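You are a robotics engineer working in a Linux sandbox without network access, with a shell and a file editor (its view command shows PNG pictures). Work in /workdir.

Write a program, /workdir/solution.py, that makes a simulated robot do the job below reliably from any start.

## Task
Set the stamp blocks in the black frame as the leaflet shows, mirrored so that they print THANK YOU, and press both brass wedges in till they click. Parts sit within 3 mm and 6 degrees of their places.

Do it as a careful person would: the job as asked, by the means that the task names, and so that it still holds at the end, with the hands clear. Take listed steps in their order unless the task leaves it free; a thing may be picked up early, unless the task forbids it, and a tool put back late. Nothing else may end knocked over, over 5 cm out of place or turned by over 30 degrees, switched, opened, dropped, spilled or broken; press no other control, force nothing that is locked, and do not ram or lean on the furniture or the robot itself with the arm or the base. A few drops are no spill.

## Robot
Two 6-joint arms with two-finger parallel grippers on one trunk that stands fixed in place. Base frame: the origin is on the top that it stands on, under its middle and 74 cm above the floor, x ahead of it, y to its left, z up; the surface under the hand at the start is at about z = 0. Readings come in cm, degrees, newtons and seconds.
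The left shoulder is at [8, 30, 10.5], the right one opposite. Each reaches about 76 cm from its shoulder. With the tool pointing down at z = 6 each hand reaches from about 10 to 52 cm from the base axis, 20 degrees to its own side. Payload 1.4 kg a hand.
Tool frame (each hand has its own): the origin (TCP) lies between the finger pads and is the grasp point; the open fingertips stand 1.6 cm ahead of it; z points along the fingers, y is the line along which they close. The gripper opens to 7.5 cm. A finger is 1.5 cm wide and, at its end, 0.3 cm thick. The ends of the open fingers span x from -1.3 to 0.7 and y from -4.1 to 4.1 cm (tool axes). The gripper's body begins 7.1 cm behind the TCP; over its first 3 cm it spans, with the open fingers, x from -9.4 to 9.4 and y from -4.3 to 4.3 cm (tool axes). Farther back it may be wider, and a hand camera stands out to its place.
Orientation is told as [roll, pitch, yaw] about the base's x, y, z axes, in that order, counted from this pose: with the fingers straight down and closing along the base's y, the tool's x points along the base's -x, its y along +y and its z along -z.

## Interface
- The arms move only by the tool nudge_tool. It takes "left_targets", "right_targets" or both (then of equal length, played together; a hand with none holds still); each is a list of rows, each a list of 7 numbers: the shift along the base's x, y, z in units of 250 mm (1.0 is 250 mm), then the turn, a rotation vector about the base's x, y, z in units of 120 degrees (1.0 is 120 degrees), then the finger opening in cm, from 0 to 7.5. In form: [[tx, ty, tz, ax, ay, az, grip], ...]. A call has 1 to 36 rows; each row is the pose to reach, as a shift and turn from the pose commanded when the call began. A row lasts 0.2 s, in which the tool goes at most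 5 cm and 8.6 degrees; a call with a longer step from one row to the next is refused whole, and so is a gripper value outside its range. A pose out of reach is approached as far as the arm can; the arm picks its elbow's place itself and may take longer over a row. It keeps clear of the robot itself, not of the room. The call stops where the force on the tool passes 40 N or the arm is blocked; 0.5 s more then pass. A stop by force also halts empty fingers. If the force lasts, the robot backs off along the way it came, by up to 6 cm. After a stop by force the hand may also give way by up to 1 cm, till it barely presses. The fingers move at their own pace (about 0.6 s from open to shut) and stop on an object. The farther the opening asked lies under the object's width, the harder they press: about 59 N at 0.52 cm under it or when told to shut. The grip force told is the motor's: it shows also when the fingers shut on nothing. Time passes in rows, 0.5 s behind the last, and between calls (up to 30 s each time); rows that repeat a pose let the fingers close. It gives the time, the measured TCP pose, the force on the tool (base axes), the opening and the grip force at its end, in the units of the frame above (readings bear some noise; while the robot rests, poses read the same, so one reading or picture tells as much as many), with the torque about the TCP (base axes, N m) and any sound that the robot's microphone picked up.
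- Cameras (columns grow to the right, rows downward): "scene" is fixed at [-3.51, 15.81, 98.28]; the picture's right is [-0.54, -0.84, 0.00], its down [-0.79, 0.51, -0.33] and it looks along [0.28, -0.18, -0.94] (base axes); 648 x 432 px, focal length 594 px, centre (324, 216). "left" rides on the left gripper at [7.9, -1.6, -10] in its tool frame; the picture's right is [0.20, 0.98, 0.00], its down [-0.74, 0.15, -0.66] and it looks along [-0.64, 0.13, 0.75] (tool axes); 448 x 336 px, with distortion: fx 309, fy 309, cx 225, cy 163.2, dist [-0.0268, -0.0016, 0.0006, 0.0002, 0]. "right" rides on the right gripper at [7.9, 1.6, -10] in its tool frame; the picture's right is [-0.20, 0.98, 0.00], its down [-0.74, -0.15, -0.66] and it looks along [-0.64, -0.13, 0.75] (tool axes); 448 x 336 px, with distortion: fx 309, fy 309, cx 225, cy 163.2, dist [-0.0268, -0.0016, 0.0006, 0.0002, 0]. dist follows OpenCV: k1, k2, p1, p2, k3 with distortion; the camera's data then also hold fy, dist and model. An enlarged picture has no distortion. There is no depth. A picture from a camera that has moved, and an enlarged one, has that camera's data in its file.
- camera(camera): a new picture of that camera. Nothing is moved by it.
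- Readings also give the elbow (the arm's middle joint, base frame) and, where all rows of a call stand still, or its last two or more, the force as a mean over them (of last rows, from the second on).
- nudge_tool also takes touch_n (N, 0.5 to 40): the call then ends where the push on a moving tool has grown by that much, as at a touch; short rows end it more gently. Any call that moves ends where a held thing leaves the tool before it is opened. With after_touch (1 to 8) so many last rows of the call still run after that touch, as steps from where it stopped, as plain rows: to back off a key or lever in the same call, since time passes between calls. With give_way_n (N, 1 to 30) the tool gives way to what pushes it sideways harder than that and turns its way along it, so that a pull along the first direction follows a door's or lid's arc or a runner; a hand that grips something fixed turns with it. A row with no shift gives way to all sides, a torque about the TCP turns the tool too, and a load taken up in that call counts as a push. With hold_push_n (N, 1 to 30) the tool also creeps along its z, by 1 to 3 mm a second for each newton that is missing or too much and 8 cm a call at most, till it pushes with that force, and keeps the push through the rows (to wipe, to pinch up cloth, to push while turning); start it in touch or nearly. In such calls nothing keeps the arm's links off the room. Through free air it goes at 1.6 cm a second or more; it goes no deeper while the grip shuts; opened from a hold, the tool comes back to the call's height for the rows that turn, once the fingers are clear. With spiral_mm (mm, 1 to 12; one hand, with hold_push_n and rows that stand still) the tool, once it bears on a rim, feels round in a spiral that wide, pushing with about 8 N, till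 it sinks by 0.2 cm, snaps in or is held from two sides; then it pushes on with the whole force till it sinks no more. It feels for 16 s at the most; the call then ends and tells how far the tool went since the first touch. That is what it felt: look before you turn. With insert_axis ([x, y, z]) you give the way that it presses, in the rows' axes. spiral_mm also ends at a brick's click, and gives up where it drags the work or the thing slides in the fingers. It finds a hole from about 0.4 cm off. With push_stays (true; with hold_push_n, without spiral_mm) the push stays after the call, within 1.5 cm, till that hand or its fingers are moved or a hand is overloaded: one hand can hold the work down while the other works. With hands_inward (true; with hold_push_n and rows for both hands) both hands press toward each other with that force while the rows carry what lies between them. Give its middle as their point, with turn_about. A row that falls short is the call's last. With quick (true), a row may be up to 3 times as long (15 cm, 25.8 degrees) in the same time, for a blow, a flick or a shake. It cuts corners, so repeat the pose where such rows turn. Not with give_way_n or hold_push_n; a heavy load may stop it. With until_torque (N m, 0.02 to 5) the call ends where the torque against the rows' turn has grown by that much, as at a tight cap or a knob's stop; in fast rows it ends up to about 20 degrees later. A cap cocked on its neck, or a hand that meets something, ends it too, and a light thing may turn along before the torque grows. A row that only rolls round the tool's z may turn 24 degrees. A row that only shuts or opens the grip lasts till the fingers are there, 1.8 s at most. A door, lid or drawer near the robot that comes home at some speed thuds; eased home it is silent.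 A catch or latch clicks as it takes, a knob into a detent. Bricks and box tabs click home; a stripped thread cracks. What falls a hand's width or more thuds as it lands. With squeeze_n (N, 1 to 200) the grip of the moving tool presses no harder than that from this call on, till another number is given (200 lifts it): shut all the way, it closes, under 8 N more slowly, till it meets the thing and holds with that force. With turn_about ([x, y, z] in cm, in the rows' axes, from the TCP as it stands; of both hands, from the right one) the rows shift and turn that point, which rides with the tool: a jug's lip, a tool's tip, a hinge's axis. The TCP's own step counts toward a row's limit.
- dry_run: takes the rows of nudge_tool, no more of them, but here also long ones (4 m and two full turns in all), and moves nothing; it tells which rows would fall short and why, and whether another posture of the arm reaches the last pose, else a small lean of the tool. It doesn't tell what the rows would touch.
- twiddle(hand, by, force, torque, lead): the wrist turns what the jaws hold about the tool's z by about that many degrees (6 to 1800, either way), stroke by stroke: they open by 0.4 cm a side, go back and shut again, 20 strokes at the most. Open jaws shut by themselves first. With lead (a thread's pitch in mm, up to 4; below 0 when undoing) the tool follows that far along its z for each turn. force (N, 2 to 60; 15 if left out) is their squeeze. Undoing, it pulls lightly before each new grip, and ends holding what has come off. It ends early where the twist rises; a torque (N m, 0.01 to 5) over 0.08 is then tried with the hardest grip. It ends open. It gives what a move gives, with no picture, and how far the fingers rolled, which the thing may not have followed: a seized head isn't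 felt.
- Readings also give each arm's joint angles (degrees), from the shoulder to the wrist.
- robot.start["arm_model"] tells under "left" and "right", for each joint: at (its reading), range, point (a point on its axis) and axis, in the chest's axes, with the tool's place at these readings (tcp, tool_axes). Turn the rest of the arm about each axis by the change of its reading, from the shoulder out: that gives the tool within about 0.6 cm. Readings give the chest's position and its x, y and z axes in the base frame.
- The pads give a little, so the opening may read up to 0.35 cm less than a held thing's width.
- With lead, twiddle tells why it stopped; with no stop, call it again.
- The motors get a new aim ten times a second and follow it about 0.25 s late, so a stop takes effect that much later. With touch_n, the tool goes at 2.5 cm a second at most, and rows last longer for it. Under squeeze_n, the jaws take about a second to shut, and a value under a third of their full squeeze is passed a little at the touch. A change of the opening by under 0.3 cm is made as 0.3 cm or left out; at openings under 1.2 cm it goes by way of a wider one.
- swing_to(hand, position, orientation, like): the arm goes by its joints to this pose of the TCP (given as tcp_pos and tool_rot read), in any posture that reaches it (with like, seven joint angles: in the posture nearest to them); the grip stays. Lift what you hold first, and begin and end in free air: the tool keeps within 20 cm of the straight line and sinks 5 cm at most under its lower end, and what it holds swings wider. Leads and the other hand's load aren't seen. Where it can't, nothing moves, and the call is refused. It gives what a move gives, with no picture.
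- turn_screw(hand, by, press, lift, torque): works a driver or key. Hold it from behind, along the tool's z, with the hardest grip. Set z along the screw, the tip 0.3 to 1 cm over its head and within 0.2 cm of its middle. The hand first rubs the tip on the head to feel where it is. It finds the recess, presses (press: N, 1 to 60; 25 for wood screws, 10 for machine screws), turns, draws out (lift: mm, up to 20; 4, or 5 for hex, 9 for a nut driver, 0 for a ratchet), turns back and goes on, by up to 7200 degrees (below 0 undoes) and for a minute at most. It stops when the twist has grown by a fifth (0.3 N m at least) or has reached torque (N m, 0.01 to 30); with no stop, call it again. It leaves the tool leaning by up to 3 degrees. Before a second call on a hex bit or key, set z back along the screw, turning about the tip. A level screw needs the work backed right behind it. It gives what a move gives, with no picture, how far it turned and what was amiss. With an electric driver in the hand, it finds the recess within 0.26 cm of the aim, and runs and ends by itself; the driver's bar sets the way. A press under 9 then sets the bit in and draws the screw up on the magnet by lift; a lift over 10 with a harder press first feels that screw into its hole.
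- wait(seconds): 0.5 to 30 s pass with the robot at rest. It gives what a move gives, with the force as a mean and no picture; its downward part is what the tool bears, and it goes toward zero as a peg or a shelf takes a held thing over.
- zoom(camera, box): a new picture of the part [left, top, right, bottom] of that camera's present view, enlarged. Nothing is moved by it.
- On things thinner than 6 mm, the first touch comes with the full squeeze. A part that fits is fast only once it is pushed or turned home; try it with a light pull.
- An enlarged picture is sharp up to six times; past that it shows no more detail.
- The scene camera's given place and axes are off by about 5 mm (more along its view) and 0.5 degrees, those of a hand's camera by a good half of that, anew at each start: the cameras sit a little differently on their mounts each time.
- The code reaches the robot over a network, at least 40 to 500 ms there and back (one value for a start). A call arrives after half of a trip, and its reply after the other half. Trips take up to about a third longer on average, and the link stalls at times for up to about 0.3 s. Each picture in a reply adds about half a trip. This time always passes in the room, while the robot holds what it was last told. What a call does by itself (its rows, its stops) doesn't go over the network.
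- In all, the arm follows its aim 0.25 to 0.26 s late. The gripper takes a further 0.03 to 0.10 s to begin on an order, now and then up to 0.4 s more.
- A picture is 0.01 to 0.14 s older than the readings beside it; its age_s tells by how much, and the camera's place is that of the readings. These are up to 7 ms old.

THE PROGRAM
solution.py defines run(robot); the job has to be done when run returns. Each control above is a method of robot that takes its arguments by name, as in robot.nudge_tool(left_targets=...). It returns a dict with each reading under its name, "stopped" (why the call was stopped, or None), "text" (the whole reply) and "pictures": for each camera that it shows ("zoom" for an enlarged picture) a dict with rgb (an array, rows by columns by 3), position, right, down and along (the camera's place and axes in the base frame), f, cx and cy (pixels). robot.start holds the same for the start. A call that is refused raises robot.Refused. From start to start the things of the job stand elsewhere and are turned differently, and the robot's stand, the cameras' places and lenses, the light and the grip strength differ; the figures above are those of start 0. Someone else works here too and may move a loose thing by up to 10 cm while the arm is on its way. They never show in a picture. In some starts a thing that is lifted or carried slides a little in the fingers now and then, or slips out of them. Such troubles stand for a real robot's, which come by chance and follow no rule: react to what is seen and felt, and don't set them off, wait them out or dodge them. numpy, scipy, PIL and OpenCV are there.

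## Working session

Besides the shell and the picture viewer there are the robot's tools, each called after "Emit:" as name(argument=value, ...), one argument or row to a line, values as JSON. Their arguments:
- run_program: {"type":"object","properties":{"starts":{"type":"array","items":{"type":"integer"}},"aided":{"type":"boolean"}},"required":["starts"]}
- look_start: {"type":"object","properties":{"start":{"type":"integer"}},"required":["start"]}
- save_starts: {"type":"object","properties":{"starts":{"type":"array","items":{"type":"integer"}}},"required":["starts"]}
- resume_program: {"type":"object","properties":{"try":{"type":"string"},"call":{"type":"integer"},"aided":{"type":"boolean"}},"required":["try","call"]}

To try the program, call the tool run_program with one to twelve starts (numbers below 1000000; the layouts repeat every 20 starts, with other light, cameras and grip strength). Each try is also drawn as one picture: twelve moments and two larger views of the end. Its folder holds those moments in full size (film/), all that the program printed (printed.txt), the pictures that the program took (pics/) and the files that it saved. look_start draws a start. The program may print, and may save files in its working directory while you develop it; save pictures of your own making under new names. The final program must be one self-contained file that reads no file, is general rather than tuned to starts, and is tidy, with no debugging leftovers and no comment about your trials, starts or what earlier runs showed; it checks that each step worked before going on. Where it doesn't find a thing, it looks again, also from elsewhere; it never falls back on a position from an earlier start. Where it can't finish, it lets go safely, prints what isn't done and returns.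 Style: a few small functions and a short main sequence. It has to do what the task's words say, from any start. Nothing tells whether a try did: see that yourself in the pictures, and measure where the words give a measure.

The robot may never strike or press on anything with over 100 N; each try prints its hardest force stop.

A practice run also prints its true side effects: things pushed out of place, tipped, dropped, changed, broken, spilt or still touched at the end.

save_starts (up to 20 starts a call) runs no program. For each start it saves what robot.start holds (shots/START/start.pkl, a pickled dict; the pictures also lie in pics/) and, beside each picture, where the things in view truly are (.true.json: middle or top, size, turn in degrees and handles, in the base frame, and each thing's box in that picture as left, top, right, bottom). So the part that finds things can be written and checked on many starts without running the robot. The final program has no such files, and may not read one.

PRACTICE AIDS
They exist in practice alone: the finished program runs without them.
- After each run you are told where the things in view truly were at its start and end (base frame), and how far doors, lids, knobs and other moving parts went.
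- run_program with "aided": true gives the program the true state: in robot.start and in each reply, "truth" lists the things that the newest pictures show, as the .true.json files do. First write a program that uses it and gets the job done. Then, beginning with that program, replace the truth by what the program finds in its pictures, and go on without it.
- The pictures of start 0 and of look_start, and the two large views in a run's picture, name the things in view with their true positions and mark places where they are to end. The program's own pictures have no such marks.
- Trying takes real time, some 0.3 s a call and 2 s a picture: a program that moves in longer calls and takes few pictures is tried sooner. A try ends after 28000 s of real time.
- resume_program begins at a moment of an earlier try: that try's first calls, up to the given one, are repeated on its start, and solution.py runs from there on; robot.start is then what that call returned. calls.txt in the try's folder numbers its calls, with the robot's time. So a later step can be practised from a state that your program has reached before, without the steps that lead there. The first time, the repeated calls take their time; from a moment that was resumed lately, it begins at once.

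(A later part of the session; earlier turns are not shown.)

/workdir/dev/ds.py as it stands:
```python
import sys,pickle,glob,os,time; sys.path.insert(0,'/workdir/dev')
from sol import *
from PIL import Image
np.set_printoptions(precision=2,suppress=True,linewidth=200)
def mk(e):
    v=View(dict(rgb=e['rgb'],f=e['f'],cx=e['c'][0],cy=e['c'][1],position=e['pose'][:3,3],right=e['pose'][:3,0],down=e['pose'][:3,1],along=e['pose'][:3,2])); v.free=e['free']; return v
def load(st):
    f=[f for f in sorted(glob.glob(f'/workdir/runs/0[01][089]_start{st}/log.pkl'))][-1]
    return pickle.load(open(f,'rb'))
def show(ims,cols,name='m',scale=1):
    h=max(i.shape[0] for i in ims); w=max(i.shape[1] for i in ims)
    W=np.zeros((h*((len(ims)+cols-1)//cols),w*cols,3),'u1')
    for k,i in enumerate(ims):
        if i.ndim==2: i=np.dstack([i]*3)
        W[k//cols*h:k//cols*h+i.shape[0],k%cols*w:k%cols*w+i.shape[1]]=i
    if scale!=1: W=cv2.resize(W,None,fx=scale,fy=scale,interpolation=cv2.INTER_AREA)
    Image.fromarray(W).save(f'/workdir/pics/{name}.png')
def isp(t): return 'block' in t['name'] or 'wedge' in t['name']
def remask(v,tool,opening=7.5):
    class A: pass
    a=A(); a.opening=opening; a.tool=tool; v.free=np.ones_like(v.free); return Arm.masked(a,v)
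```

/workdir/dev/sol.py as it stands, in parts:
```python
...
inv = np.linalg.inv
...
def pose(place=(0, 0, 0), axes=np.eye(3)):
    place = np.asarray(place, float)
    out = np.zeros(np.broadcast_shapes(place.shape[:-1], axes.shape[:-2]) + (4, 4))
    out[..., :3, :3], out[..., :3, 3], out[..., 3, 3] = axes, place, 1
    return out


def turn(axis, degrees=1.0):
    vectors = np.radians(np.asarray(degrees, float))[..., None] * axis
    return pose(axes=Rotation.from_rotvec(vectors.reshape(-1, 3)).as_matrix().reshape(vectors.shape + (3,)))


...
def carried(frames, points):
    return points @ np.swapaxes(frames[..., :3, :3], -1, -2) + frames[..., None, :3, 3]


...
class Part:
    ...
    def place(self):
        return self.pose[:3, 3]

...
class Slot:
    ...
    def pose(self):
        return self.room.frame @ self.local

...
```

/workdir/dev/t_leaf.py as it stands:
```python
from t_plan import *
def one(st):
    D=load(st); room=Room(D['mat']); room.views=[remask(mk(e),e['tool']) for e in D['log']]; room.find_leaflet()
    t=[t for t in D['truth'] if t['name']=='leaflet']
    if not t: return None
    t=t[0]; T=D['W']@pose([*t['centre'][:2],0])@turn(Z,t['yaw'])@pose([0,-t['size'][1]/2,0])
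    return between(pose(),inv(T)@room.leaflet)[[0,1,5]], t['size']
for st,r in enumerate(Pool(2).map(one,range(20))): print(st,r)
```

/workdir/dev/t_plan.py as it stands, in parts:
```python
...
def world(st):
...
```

View /workdir/runs/024_start66/film.png

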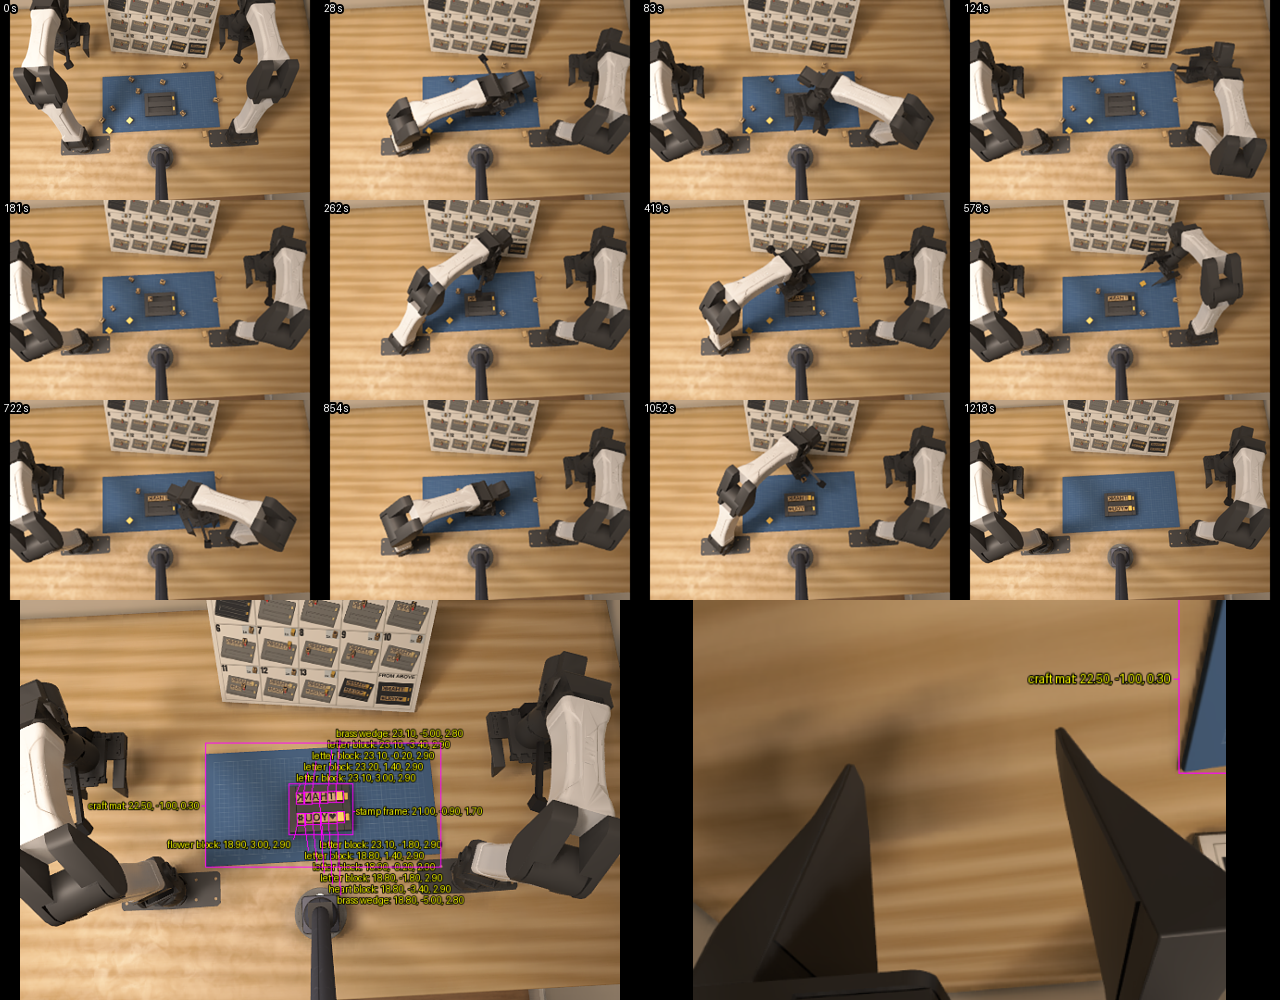

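```bash
cd /workdir/dev; export OMP_NUM_THREADS=1 OPENBLAS_NUM_THREADS=1; cat > t_lean2.py <<'E'
from t_plan import *
import json
def f(st):
    D=load(st); room,arms=world(st); L=inv(D['W'])@room.leaflet
    t=json.load(open(f'../shots/{st}/pics/000_scene.true.json')); t=t if isinstance(t,list) else t['things']
    t=[x for x in t if x['name']=='leaflet']
    if not t: return st,None
    t=t[0]; F=pose([*t['centre'][:2],0])@turn(Z,t['yaw'])@pose([0,-t['size'][1]/2,0])
    ends=carried(inv(F)@L,np.array([[-21,0,0],[21.,0,0]]))
    near=min(-carried(inv(room.leaflet),p.place[None])[0,1] for p in room.parts if abs(carried(inv(room.leaflet),p.place[None])[0,0])<27)
    return st,t['size'],ends[:,:2].ravel().round(1),'nearest part %.1f'%near
for o in Pool(2).map(f,range(20)): print(*o)
E
python3 t_lean2.py; grep -n "34\|lean" t_leaf.py | head
```

```text
0 [42.0, 19.3, 26.5] [-21.2   0.7  20.7  -0. ] nearest part 7.8
1 [42.0, 19.3, 26.5] [-21.2   0.8  20.8   0.1] nearest part 8.4
2 [42.0, 19.3, 26.5] [-21.6   0.6  20.4   0.6] nearest part 4.7
3 [42.0, 19.3, 26.5] [-21.7   0.8  20.3   0.1] nearest part 7.7
4 [42.0, 19.3, 26.5] [-21.1   0.6  20.9   0.6] nearest part 6.4
5 [42.0, 19.3, 26.5] [-21.3   0.6  20.7   0.6] nearest part 5.0
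6 [42.0, 19.3, 26.5] [-21.6   0.4  20.4   0.4] nearest part 4.7
7 [42.0, 19.3, 26.5] [-20.8   0.7  21.2  -0.1] nearest part 4.2
8 [42.0, 19.3, 26.5] [-20.9   0.3  21.1   0.3] nearest part 10.1
9 [42.0, 19.3, 26.5] [-21.4   0.5  20.6  -0.2] nearest part 5.4
10 [42.0, 19.3, 26.5] [-21.4   0.6  20.6  -0.1] nearest part 5.4
11 [42.0, 19.3, 26.5] [-20.8   0.2  21.2   0.2] nearest part 7.2
12 [42.0, 19.3, 26.5] [-21.4   0.5  20.6   0.5] nearest part 8.6
13 [42.0, 19.3, 26.5] [-21.4   0.7  20.6  -0. ] nearest part 2.0
14 [42.0, 19.3, 26.5] [-21.2   0.4  20.8   0.4] nearest part 4.1
15 [42.0, 19.3, 26.5] [-21.5   0.3  20.5   0.3] nearest part 13.0
16 [42.0, 19.3, 26.5] [-21.1   0.4  20.9   1.2] nearest part 8.5
17 [42.0, 19.3, 26.5] [-20.9   0.6  21.1  -0.2] nearest part 8.3
18 [42.0, 19.3, 26.5] [-21.4   0.3  20.6   0.3] nearest part 4.9
19 [42.0, 19.3, 26.5] [-21.2  -0.2  20.8   0.6] nearest part 5.9
```

```bash
cd /workdir; python3 - <<'E'
import cv2
a=cv2.imread('runs/024_start66/film/07_578s.png'); b=cv2.imread('runs/022_start30/film/11_974s.png') 
print(a.shape,b is not None and b.shape)
import numpy as np
h,w=a.shape[:2]
A=cv2.resize(a[0:int(h*.55),int(w*.35):int(w*.85)],None,fx=2.2,fy=2.2,interpolation=cv2.INTER_CUBIC)
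B=cv2.resize(b[0:int(h*.7),int(w*.5):],None,fx=2.2,fy=2.2,interpolation=cv2.INTER_CUBIC)
H=max(A.shape[0],B.shape[0]); pad=lambda x:np.pad(x,((0,H-x.shape[0]),(0,0),(0,0)))
cv2.imwrite('pics/m.png',np.hstack([pad(A),pad(B)]))
E
```

```text
(400, 640, 3) (400, 640, 3)
```

View /workdir/pics/m.png

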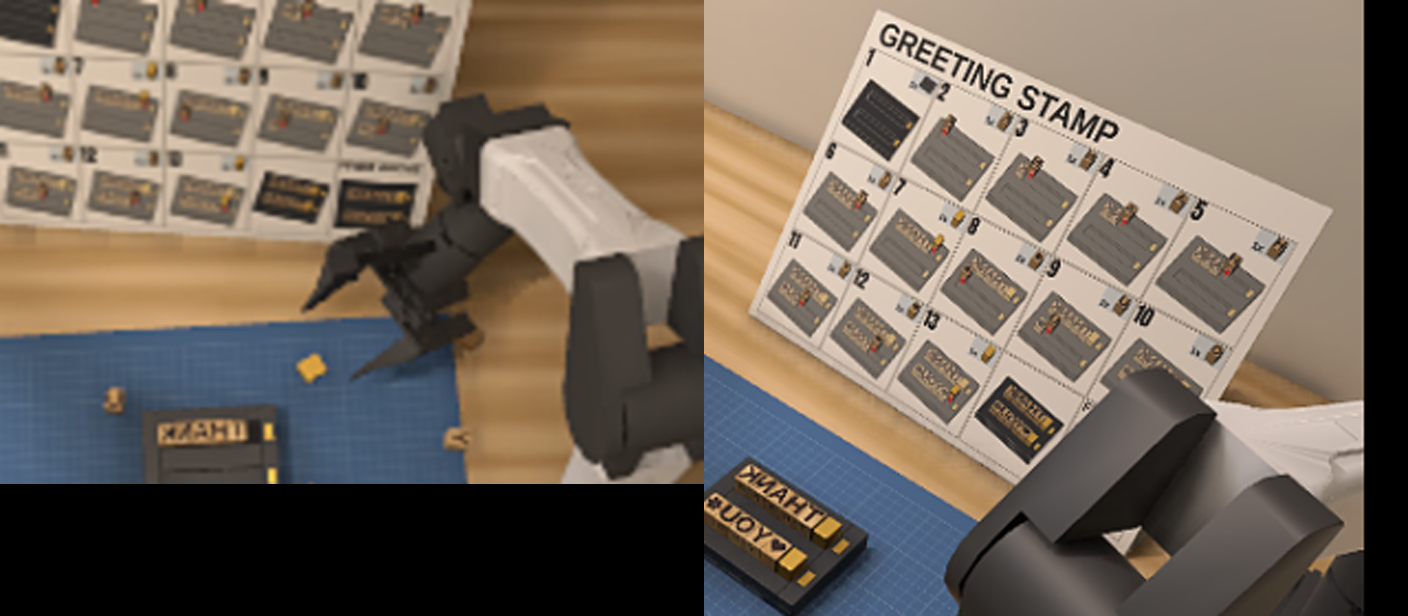

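```bash
cd /workdir && ls dev dev/src && wc -l dev/src/*.py
```

```text
dev:
__pycache__
a1.py
a2.py
a3.py
a4.py
a5.py
a6.py
a7.py
blocks.pkl
build.py
cal.pkl
checks.pkl
dbg.py
dry.pkl
dry2.pkl
dry3.pkl
dryfit.pkl
ds.py
ed.py
finds.pkl
finds_out.pkl
fr2.npy
fr3.npy
gly.pkl
grid0.py
kin0.py
l2.pkl
load5.pkl
loadE.npy
loads.pkl
loads2.pkl
mar.pkl
mont.py
or.pkl
plot.py
rec.pkl
sol.py
sp.pkl
src
src_v1
src_v2
src_v3
src_v4
src_v5
src_v6
t_chk.py
t_chk2.py
t_chk3.py
t_col.py
t_dim.py
t_dry.py
t_dry2.py
t_dry3.py
t_dry4.py
t_dry5.py
t_dry6.py
t_dry7.py
t_dry8.py
t_dry9.py
t_find.py
t_find2.py
t_fit.py
t_fr.py
t_fr2.py
t_fr3.py
t_fr4.py
t_fric.py
t_fric2.py
t_gl.py
t_gly.py
t_ins.py
t_k.py
t_leaf.py
t_lean.py
t_lean2.py
t_load.py
t_load2.py
t_load3.py
t_load4.py
t_load5.py
t_load6.py
t_lock.py
t_mar.py
t_mar2.py
t_mar3.py
t_mat2.py
t_mc.py
t_mc2.py
t_or.py
t_or2.py
t_or3.py
t_own.py
t_own2.py
t_p5.py
t_p6.py
t_plan.py
t_plan10.py
t_plan2.py
t_plan3.py
t_plan4.py
t_plan6.py
t_plan7.py
t_plan8.py
t_plan9.py
t_press.py
t_rec.py
t_rec2.py
t_side.py
t_side2.py
t_side3.py
t_sp.py
t_spot.py
t_sym0.py
t_sym1.py
t_sym2.py
t_touch.py
t_wd.py
t_wd2.py
up.pkl
wrap.py
x_dbg.py
x_drop.py
x_dry.py
x_fric.py
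x_geo.py
x_move.py
x_probe.py
x_side.py
x_sink.py
x_stiff.py
x_survey.py

dev/src:
a_head.py
b_kin.py
c_view.py
d_parts.py
e_room.py
f_arm.py
g_scan.py
h_plan.py
i_work.py
j_main.py
   67 dev/src/a_head.py
  123 dev/src/b_kin.py
  174 dev/src/c_view.py
  361 dev/src/d_parts.py
  124 dev/src/e_room.py
  251 dev/src/f_arm.py
  115 dev/src/g_scan.py
  158 dev/src/h_plan.py
  229 dev/src/i_work.py
   39 dev/src/j_main.py
 1641 total
```

```bash
cd /workdir && cat dev/src/a_head.py dev/src/b_kin.py dev/src/e_room.py
```

```text
"""Sets the stamp blocks and the two wedges in the frame, in the leaflet's order.

The grid on the craft mat tells where a hand's camera truly is, and so calibrates the arms as they
work. Parts are measured by fitting boxes to their edges. A planner finds the grips, with stops on
the mat where a part has to be stood up, turned round or passed to the other hand.
Lengths are in cm, angles in degrees; poses are 4 x 4 matrices, often stacked.
"""
import cv2
import numpy as np
from scipy import ndimage
from scipy.spatial.transform import Rotation

X, Y, Z = np.eye(3)
norm = np.linalg.norm
inv = np.linalg.inv


class Trouble(Exception):
    """A step did not work out."""


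FAULTS = (Trouble, ValueError)  # the latter from a fit or a plan that has no solution


# ---------------------------------------------------------------- poses

def pose(place=(0, 0, 0), axes=np.eye(3)):
    place = np.asarray(place, float)
    out = np.zeros(np.broadcast_shapes(place.shape[:-1], axes.shape[:-2]) + (4, 4))
    out[..., :3, :3], out[..., :3, 3], out[..., 3, 3] = axes, place, 1
    return out


def turn(axis, degrees=1.0):
    vectors = np.radians(np.asarray(degrees, float))[..., None] * axis
    return pose(axes=Rotation.from_rotvec(vectors.reshape(-1, 3)).as_matrix().reshape(vectors.shape + (3,)))


def stepped(frames, step):
    """The poses shifted by step[:3] and turned about their own origin by the vector step[3:]."""
    return pose(frames[..., :3, 3] + step[..., :3], (turn(step[..., 3:]) @ frames)[..., :3, :3])


def between(first, second):
    """The step that leads from the first pose to the second."""
    axes = second[..., :3, :3] @ np.swapaxes(first[..., :3, :3], -1, -2)
    vectors = Rotation.from_matrix(axes.reshape(-1, 3, 3)).as_rotvec(degrees=True)
    return np.concatenate([second[..., :3, 3] - first[..., :3, 3], vectors.reshape(axes.shape[:-1])], -1)


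def apart(first, second):
    """How far two poses are apart; ten degrees count as a centimetre."""
    return norm(between(first, second) / np.repeat([1, 10], 3), axis=-1)


def carried(frames, points):
    return points @ np.swapaxes(frames[..., :3, :3], -1, -2) + frames[..., None, :3, 3]


def unit(vectors):
    return vectors / np.maximum(norm(vectors, axis=-1, keepdims=True), 1e-9)


def lattice(*values):
    return np.stack(np.meshgrid(*values, indexing='ij'), -1).reshape(-1, len(values))


# ---------------------------------------------------------------- the arms' build

DOWN = turn(Y, 180)
SHOULDER = np.array([2.0, 0, 10.5])
UPPER_ARM, FOREARM, FOREARM_BEND, WRIST = 26.4, 25.22, 13.76, 7.4
TCP = np.array([4.39, 0, 16.63])
LOWEST = np.array([-140, -88, 22, -88, -88, -118])
HIGHEST = np.array([140, 118, 175, 88, 88, 118])


def forward(joints):
    """Tool pose and the poses of the six joints, seen from the arm's foot."""
    swing, shoulder, elbow, wrist, roll, spin = np.moveaxis(joints, -1, 0)
    links = [turn(Z, swing)]
    for offset, axis, angle in ((SHOULDER, Y, shoulder), (UPPER_ARM * Z, Y, elbow - FOREARM_BEND),
                                (FOREARM * Z, Y, wrist + FOREARM_BEND - 180), (-WRIST * Z, X, roll), (0 * Z, Z, spin)):
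        links.append(links[-1] @ pose(offset) @ turn(axis, angle))
    return links[-1] @ DOWN @ pose(TCP), np.stack(links, -3)


def backward(tool):
    """Joint angles for tool poses seen from the arm's foot; not a number where it is too far."""
    centre = tool[..., :3, 3] - tool[..., :3, :3] @ TCP
    swing = np.degrees(np.arctan2(centre[..., 1], centre[..., 0]))
    axes = turn(Z, -swing) @ tool @ DOWN
    pitch = np.arctan2(axes[..., 0, 2], axes[..., 2, 2])
    out = norm(centre[..., :2], axis=-1) + WRIST * np.sin(pitch) - SHOULDER[0]
    up = centre[..., 2] + WRIST * np.cos(pitch) - SHOULDER[2]
    cosine = (out ** 2 + up ** 2 - UPPER_ARM ** 2 - FOREARM ** 2) / (2 * UPPER_ARM * FOREARM)
    bend = np.arccos(np.where(np.abs(cosine) < 1, cosine, np.nan))
    shoulder = np.arctan2(out, up) - np.arctan2(FOREARM * np.sin(bend), UPPER_ARM + FOREARM * np.cos(bend))
    shoulder, elbow = np.degrees(shoulder), np.degrees(bend) + FOREARM_BEND
    roll = np.degrees(np.arcsin(np.clip(-axes[..., 1, 2], -1, 1)))
    spin = np.degrees(np.arctan2(axes[..., 1, 0], axes[..., 1, 1]))
    return np.stack([swing, shoulder, elbow, np.degrees(pitch) + 180 - shoulder - elbow, roll, spin], -1)


def joint_room(joints):
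    """Degrees left to the nearest end of a joint's range."""
    return np.nan_to_num(np.minimum(joints - LOWEST, HIGHEST - joints).min(-1), nan=-90)


def torques(joints, point, force):
    """What a force at a point of the tool does to each joint, in N cm."""
    tool, links = forward(joints)
    axes = (links[..., :3, :3] @ np.array([Z, Y, Y, Y, X, Z])[..., None])[..., 0]
    return (np.cross(axes, carried(tool, point[None]) - links[..., :3, 3]) * force[..., None, :]).sum(-1)


class Calibration:
    """A Kalman filter for what parts an arm's readings from the truth.

    Its state has six numbers each for: the foot's pose, the camera's mount, and per joint the
    offset, the sag under the hand's weight, the play taken up by that weight, the play taken up
    by the last move, and a rest that is forgotten as the joint moves on.
    """
    MEAN = np.array([[0, 0, -.3, 0, -.8, 0], [0] * 6, [0] * 6, [0, .012, .006, .03, .035, 0],
                     [0, 0, 0, .05, .07, .04], [-.1, -.02, 0, 0, -.04, -.03], [0] * 6])
    SPREAD = np.array([[1.5, 1.5, .4, .5, .5, 1], [.25] * 6, [.8, .5, .6, 2.5, 2.5, 3.5], [0, .008, .008, .01, .012, 0],
                       [0, 0, 0, .06, .06, .1], [.05, .04, .04, .04, .05, .08], [.07, .05, .07, .1, .1, .15]])

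    def __init__(self, foot, mount):
        self.foot, self.mount = foot, mount
        self.state = self.MEAN.copy()
        self.covariance = np.diag(self.SPREAD.ravel() ** 2)
        self.joints, self.heading = np.zeros(6), np.zeros(6)

    def heading_for(self, joints):
        return np.clip(self.heading + (joints - self.joints) / .4, -1, 1)

    def moved(self, joints):
        keep = np.ones((7, 6))
        keep[6] = np.exp(-np.abs(joints - self.joints) / 25 - norm(joints - self.joints) / 100)
        self.state *= keep
        self.covariance = self.covariance * np.outer(keep, keep) + np.diag(((1 - keep ** 2) * self.SPREAD ** 2).ravel())
        self.joints, self.heading = joints, self.heading_for(joints)

    def errors(self, joints, state):
        lever = torques(joints, np.array([-3.8, 0, -11]), -Z)
        terms = np.stack(np.broadcast_arrays(1.0, lever, np.tanh(lever / .2), self.heading_for(joints), 1.0), -2)
        return (state[..., 2:, :] * terms).sum(-2)

    def tool(self, joints, state=None):
        """Where the tool truly is at these joint readings."""
        state = self.state if state is None else state
        return stepped(self.foot, state[..., 0, :]) @ forward(joints + self.errors(joints, state))[0]

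    def camera(self, joints, state=None):
        state = self.state if state is None else state
        return self.tool(joints, state) @ stepped(self.mount, state[..., 1, :])

    def angles_for(self, tool):
        """The true joint angles at which the tool has these poses."""
        return backward(inv(stepped(self.foot, self.state[0])) @ tool)

    def readings(self, angles):
        return angles - self.errors(np.nan_to_num(angles - self.state[2]), self.state)

    def slopes(self, state):
        camera = self.camera(self.joints, state)
        nudged = self.camera(self.joints, state + 1e-4 * np.eye(42).reshape(42, 7, 6))
        return camera, between(camera, nudged).T / 1e-4

    def doubt(self):
        """Covariance of the camera's pose."""
        slopes = self.slopes(self.state)[1]
        return slopes @ self.covariance @ slopes.T

    def learn(self, seen, noise):
        """Takes in a measured camera pose, unless it is too far from the expected one."""
        state = self.state
        for _ in range(3):
            camera, slopes = self.slopes(state)
            surprise = between(camera, seen) + slopes @ (state - self.state).ravel()
            weights = inv(slopes @ self.covariance @ slopes.T + noise)
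            gain = self.covariance @ slopes.T @ weights
            state = self.state + (gain @ surprise).reshape(7, 6)
        if surprise @ weights @ surprise > 80:
            return False
        self.state, self.covariance = state, self.covariance - gain @ slopes @ self.covariance
        return True


# ---------------------------------------------------------------- what is in the way

LEAFLET_LEAN = 34
TIP = 1.6
WALLS = ([(-.5 * Z, (6.27, 4.77, .5)), (0 * Z, (6.27, 1.085, 1))]
         + [(3.99 * way * Y, (6.27, .78, 1)) for way in (1, -1)]
         + [(5.51 * way * X, (.76, 4.77, 1)) for way in (1, -1)])


def finger_balls():
    balls = [(-9.2, 1.8, -5.4, .3)]
    for z in (1.42, .95, .4, -.3, -1.2, -2.4, -4.2):
        radius = np.interp(z, (-5.5, -1, 0, TIP), (1.5, .55, .37, .16))
        back = np.interp(z, (-5.2, TIP), (-9.4, -.55)) + 1.6 * radius
        balls += [(x, radius + .04 * (TIP - z), z, radius) for x in np.linspace(back, .7 - radius, 3)]
    return np.array(balls)


FINGER = finger_balls()
PALM = np.array([(x, y, -7.7, 1.9) for x in (-8.2, -4.4, -.7) for y in (-3.2, 0, 3.2)]
                + [(-4.4, 0, -11.5, 3.7), (-4.4, 0, -17, 4.4), (4, -.8, -11.7, 2), (8.6, -1.5, -11.5, 2)])
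FOREARM_BALLS = np.array([(0, 0, 0, 4.5), (0, 0, -7, 4), (0, 0, -14, 4)])
UPPER_ARM_CORE, FOOT_CORE = (pose(14.2 * Z), (.2, .25, 15)), (1.5, 8.3, 0)


def box_gap(points, frame, half):
    beyond = np.abs((points - frame[:3, 3]) @ frame[:3, :3]) - half
    return norm(beyond.clip(0), axis=-1) + beyond.max(-1).clip(None, 0)


def clearance(tools, balls, boxes, most):
    """The least gap between the balls at each tool pose and any box, up to most."""
    centres, radii = carried(tools, balls[:, :3]), balls[:, 3]
    gaps = np.full(tools.shape[:-2], float(most))
    middles, reach = centres.mean(-2), (norm(balls[:, :3] - balls[:, :3].mean(0), axis=1) + radii).max()
    for frame, half in boxes:
        near = box_gap(middles, frame, half) < reach + gaps
        gaps[near] = np.minimum(gaps[near], (box_gap(centres[near], frame, half) - radii).min(-1))
    return gaps


def hand_gaps(tools, side, opening, boxes, most):
    """The same for both fingers and the rest of the left (1) or right (-1) hand."""
    fingers = [clearance(tools @ pose(np.multiply.outer(opening / 2 * way, Y)), FINGER * [1, way, 1, 1], boxes, most)
               for way in (1, -1)]
    return np.min(fingers + [clearance(tools, PALM * [1, side, 1, 1], boxes, most)], 0)


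class Room:
    """What is known of the table: the mat, the frame, the leaflet and the parts."""

    def __init__(self, mat):
        self.mat, self.frame, self.leaflet = mat, None, None
        self.parts, self.views = [], []
        self.busy, self.lost_at, self.clicks = None, None, 0

    def boxes(self, arm, but=None):
        """Everything that this arm has to keep off, as poses and half sizes."""
        sides = [(pose([30, 60 * arm.side, 0]), (60, 5, 90))]
        trunk = [(pose(), (3.8, 5, 90)), (pose(), (6, 6, 3))]
        other_arm = [(pose([18, -36 * arm.side, 0]), (20, 11, 50)), (pose([6, -30 * arm.side, 0]), (6, 8.5, 20))]
        foot, width = (self.mat @ pose([0, MAT[1], -MAT[2]]), 60) if self.leaflet is None else (self.leaflet, 23)
        leaflet = [(foot @ turn(X, -LEAFLET_LEAN) @ pose([0, 4, 14]), (width, 5, 19))]
        parts = [(part.pose, part.shape.half) for part in self.parts if part is not but]
        return self.ground() + sides + trunk + other_arm + leaflet + parts

    def ground(self):
        """The table, the mat, and the frame's floor and walls as boxes."""
        walls = [] if self.frame is None else [(self.frame @ pose(place), half) for place, half in WALLS]
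        return [(pose(-9 * Z), (99, 99, 9)), (self.mat @ pose(-MAT[2] * Z), MAT)] + walls

    def solids(self, but=None):
        """The parts and the frame as boxes."""
        frame = [] if self.frame is None or but is FRAME else [(self.frame, FRAME.half)]
        return frame + [(part.pose, part.shape.half) for part in self.parts if part is not but]

    def forget(self, part, within=0):
        """Leaves a part, and loose ones within so many centimetres of it, to be found anew."""
        self.parts = [other for other in self.parts if other.seated or norm(other.place - part.place) > within]
        self.lost_at = part.place

    def colours(self, points):
        """How blue, how warm and how colourless the pictures so far show these points."""
        total = sum(sample(np.dstack(view.colours()).astype(np.float32), view.pixels(points)) for view in self.views)
        return total / (total.sum(-1, keepdims=True) + .1)

    def find_frame(self):
        """The frame's middle, with x along the rows toward the brass marks."""
        top = MAT[2] + 2 * FRAME.half[2]
        pattern = [(0, 0, *FRAME.half[:2], 2), (0, 0, *FRAME.half[:2] + 2, -1)]
        found = self.mat @ pose((top - MAT[2]) * Z)
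        for reach, turns in (((22, 22), np.arange(-90, 90, 6)), ((10, 9), np.arange(-4, 4.1))):
            found = find_pattern(lambda points: self.colours(points) @ [-1, -1, 1], pattern, found, reach, turns)
        ways = found @ FLIPS[:2] @ pose(-FRAME.half[2] * Z)
        marks = self.colours(carried(ways, lattice((5.2, 5.5, 5.8), CHANNEL_Y, [1])))[..., 1].sum(1)
        self.move_frame(ways[marks.argmax() if self.frame is None else apart(ways, self.frame).argmin()])
        self.parts = [part for part in self.parts if part.seated or box_gap(part.place, self.frame, FRAME.half) > 0]

    def move_frame(self, frame):
        for part in self.parts:
            part.pose = frame @ inv(self.frame) @ part.pose if part.seated else part.pose
        self.frame = frame

    def find_leaflet(self):
        """The middle of the leaflet's foot, with x along it."""
        pattern = [(0, 3, 21, 3, 1), (0, -2, 21, 2, -1), (24, 1, 3, 2, -1), (-24, 1, 3, 2, -1)]
        self.leaflet = find_pattern(lambda points: self.colours(points) @ [-1, -1, 1], pattern,
                                    self.mat @ pose([0, MAT[1] + 7, -MAT[2]]), (50, 20), np.arange(-30, 31, 2))

    def on_table(self, place):
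        """Whether a part may lie there, rather than be one of those drawn on the leaflet."""
        along, behind, _ = (99, 0, 0) if self.leaflet is None else carried(inv(self.leaflet), place[None])[0]
        return place[0] < 56 and (abs(along) > 24 or behind < -.5)

    def height(self, points):
        """Of the table, the mat, the frame or the seated parts under these points."""
        boxes = self.ground() + [(part.pose, part.shape.half) for part in self.parts if part.seated]
        return np.max([(np.abs(carried(inv(frame), points)[..., :2]) < half[:2]).all(-1) * (frame[2, 3] + half[2])
                       for frame, half in boxes], 0)

    def at_frame(self, place):
        return self.frame is not None and box_gap(place, self.frame, FRAME.half) < 1.6
```

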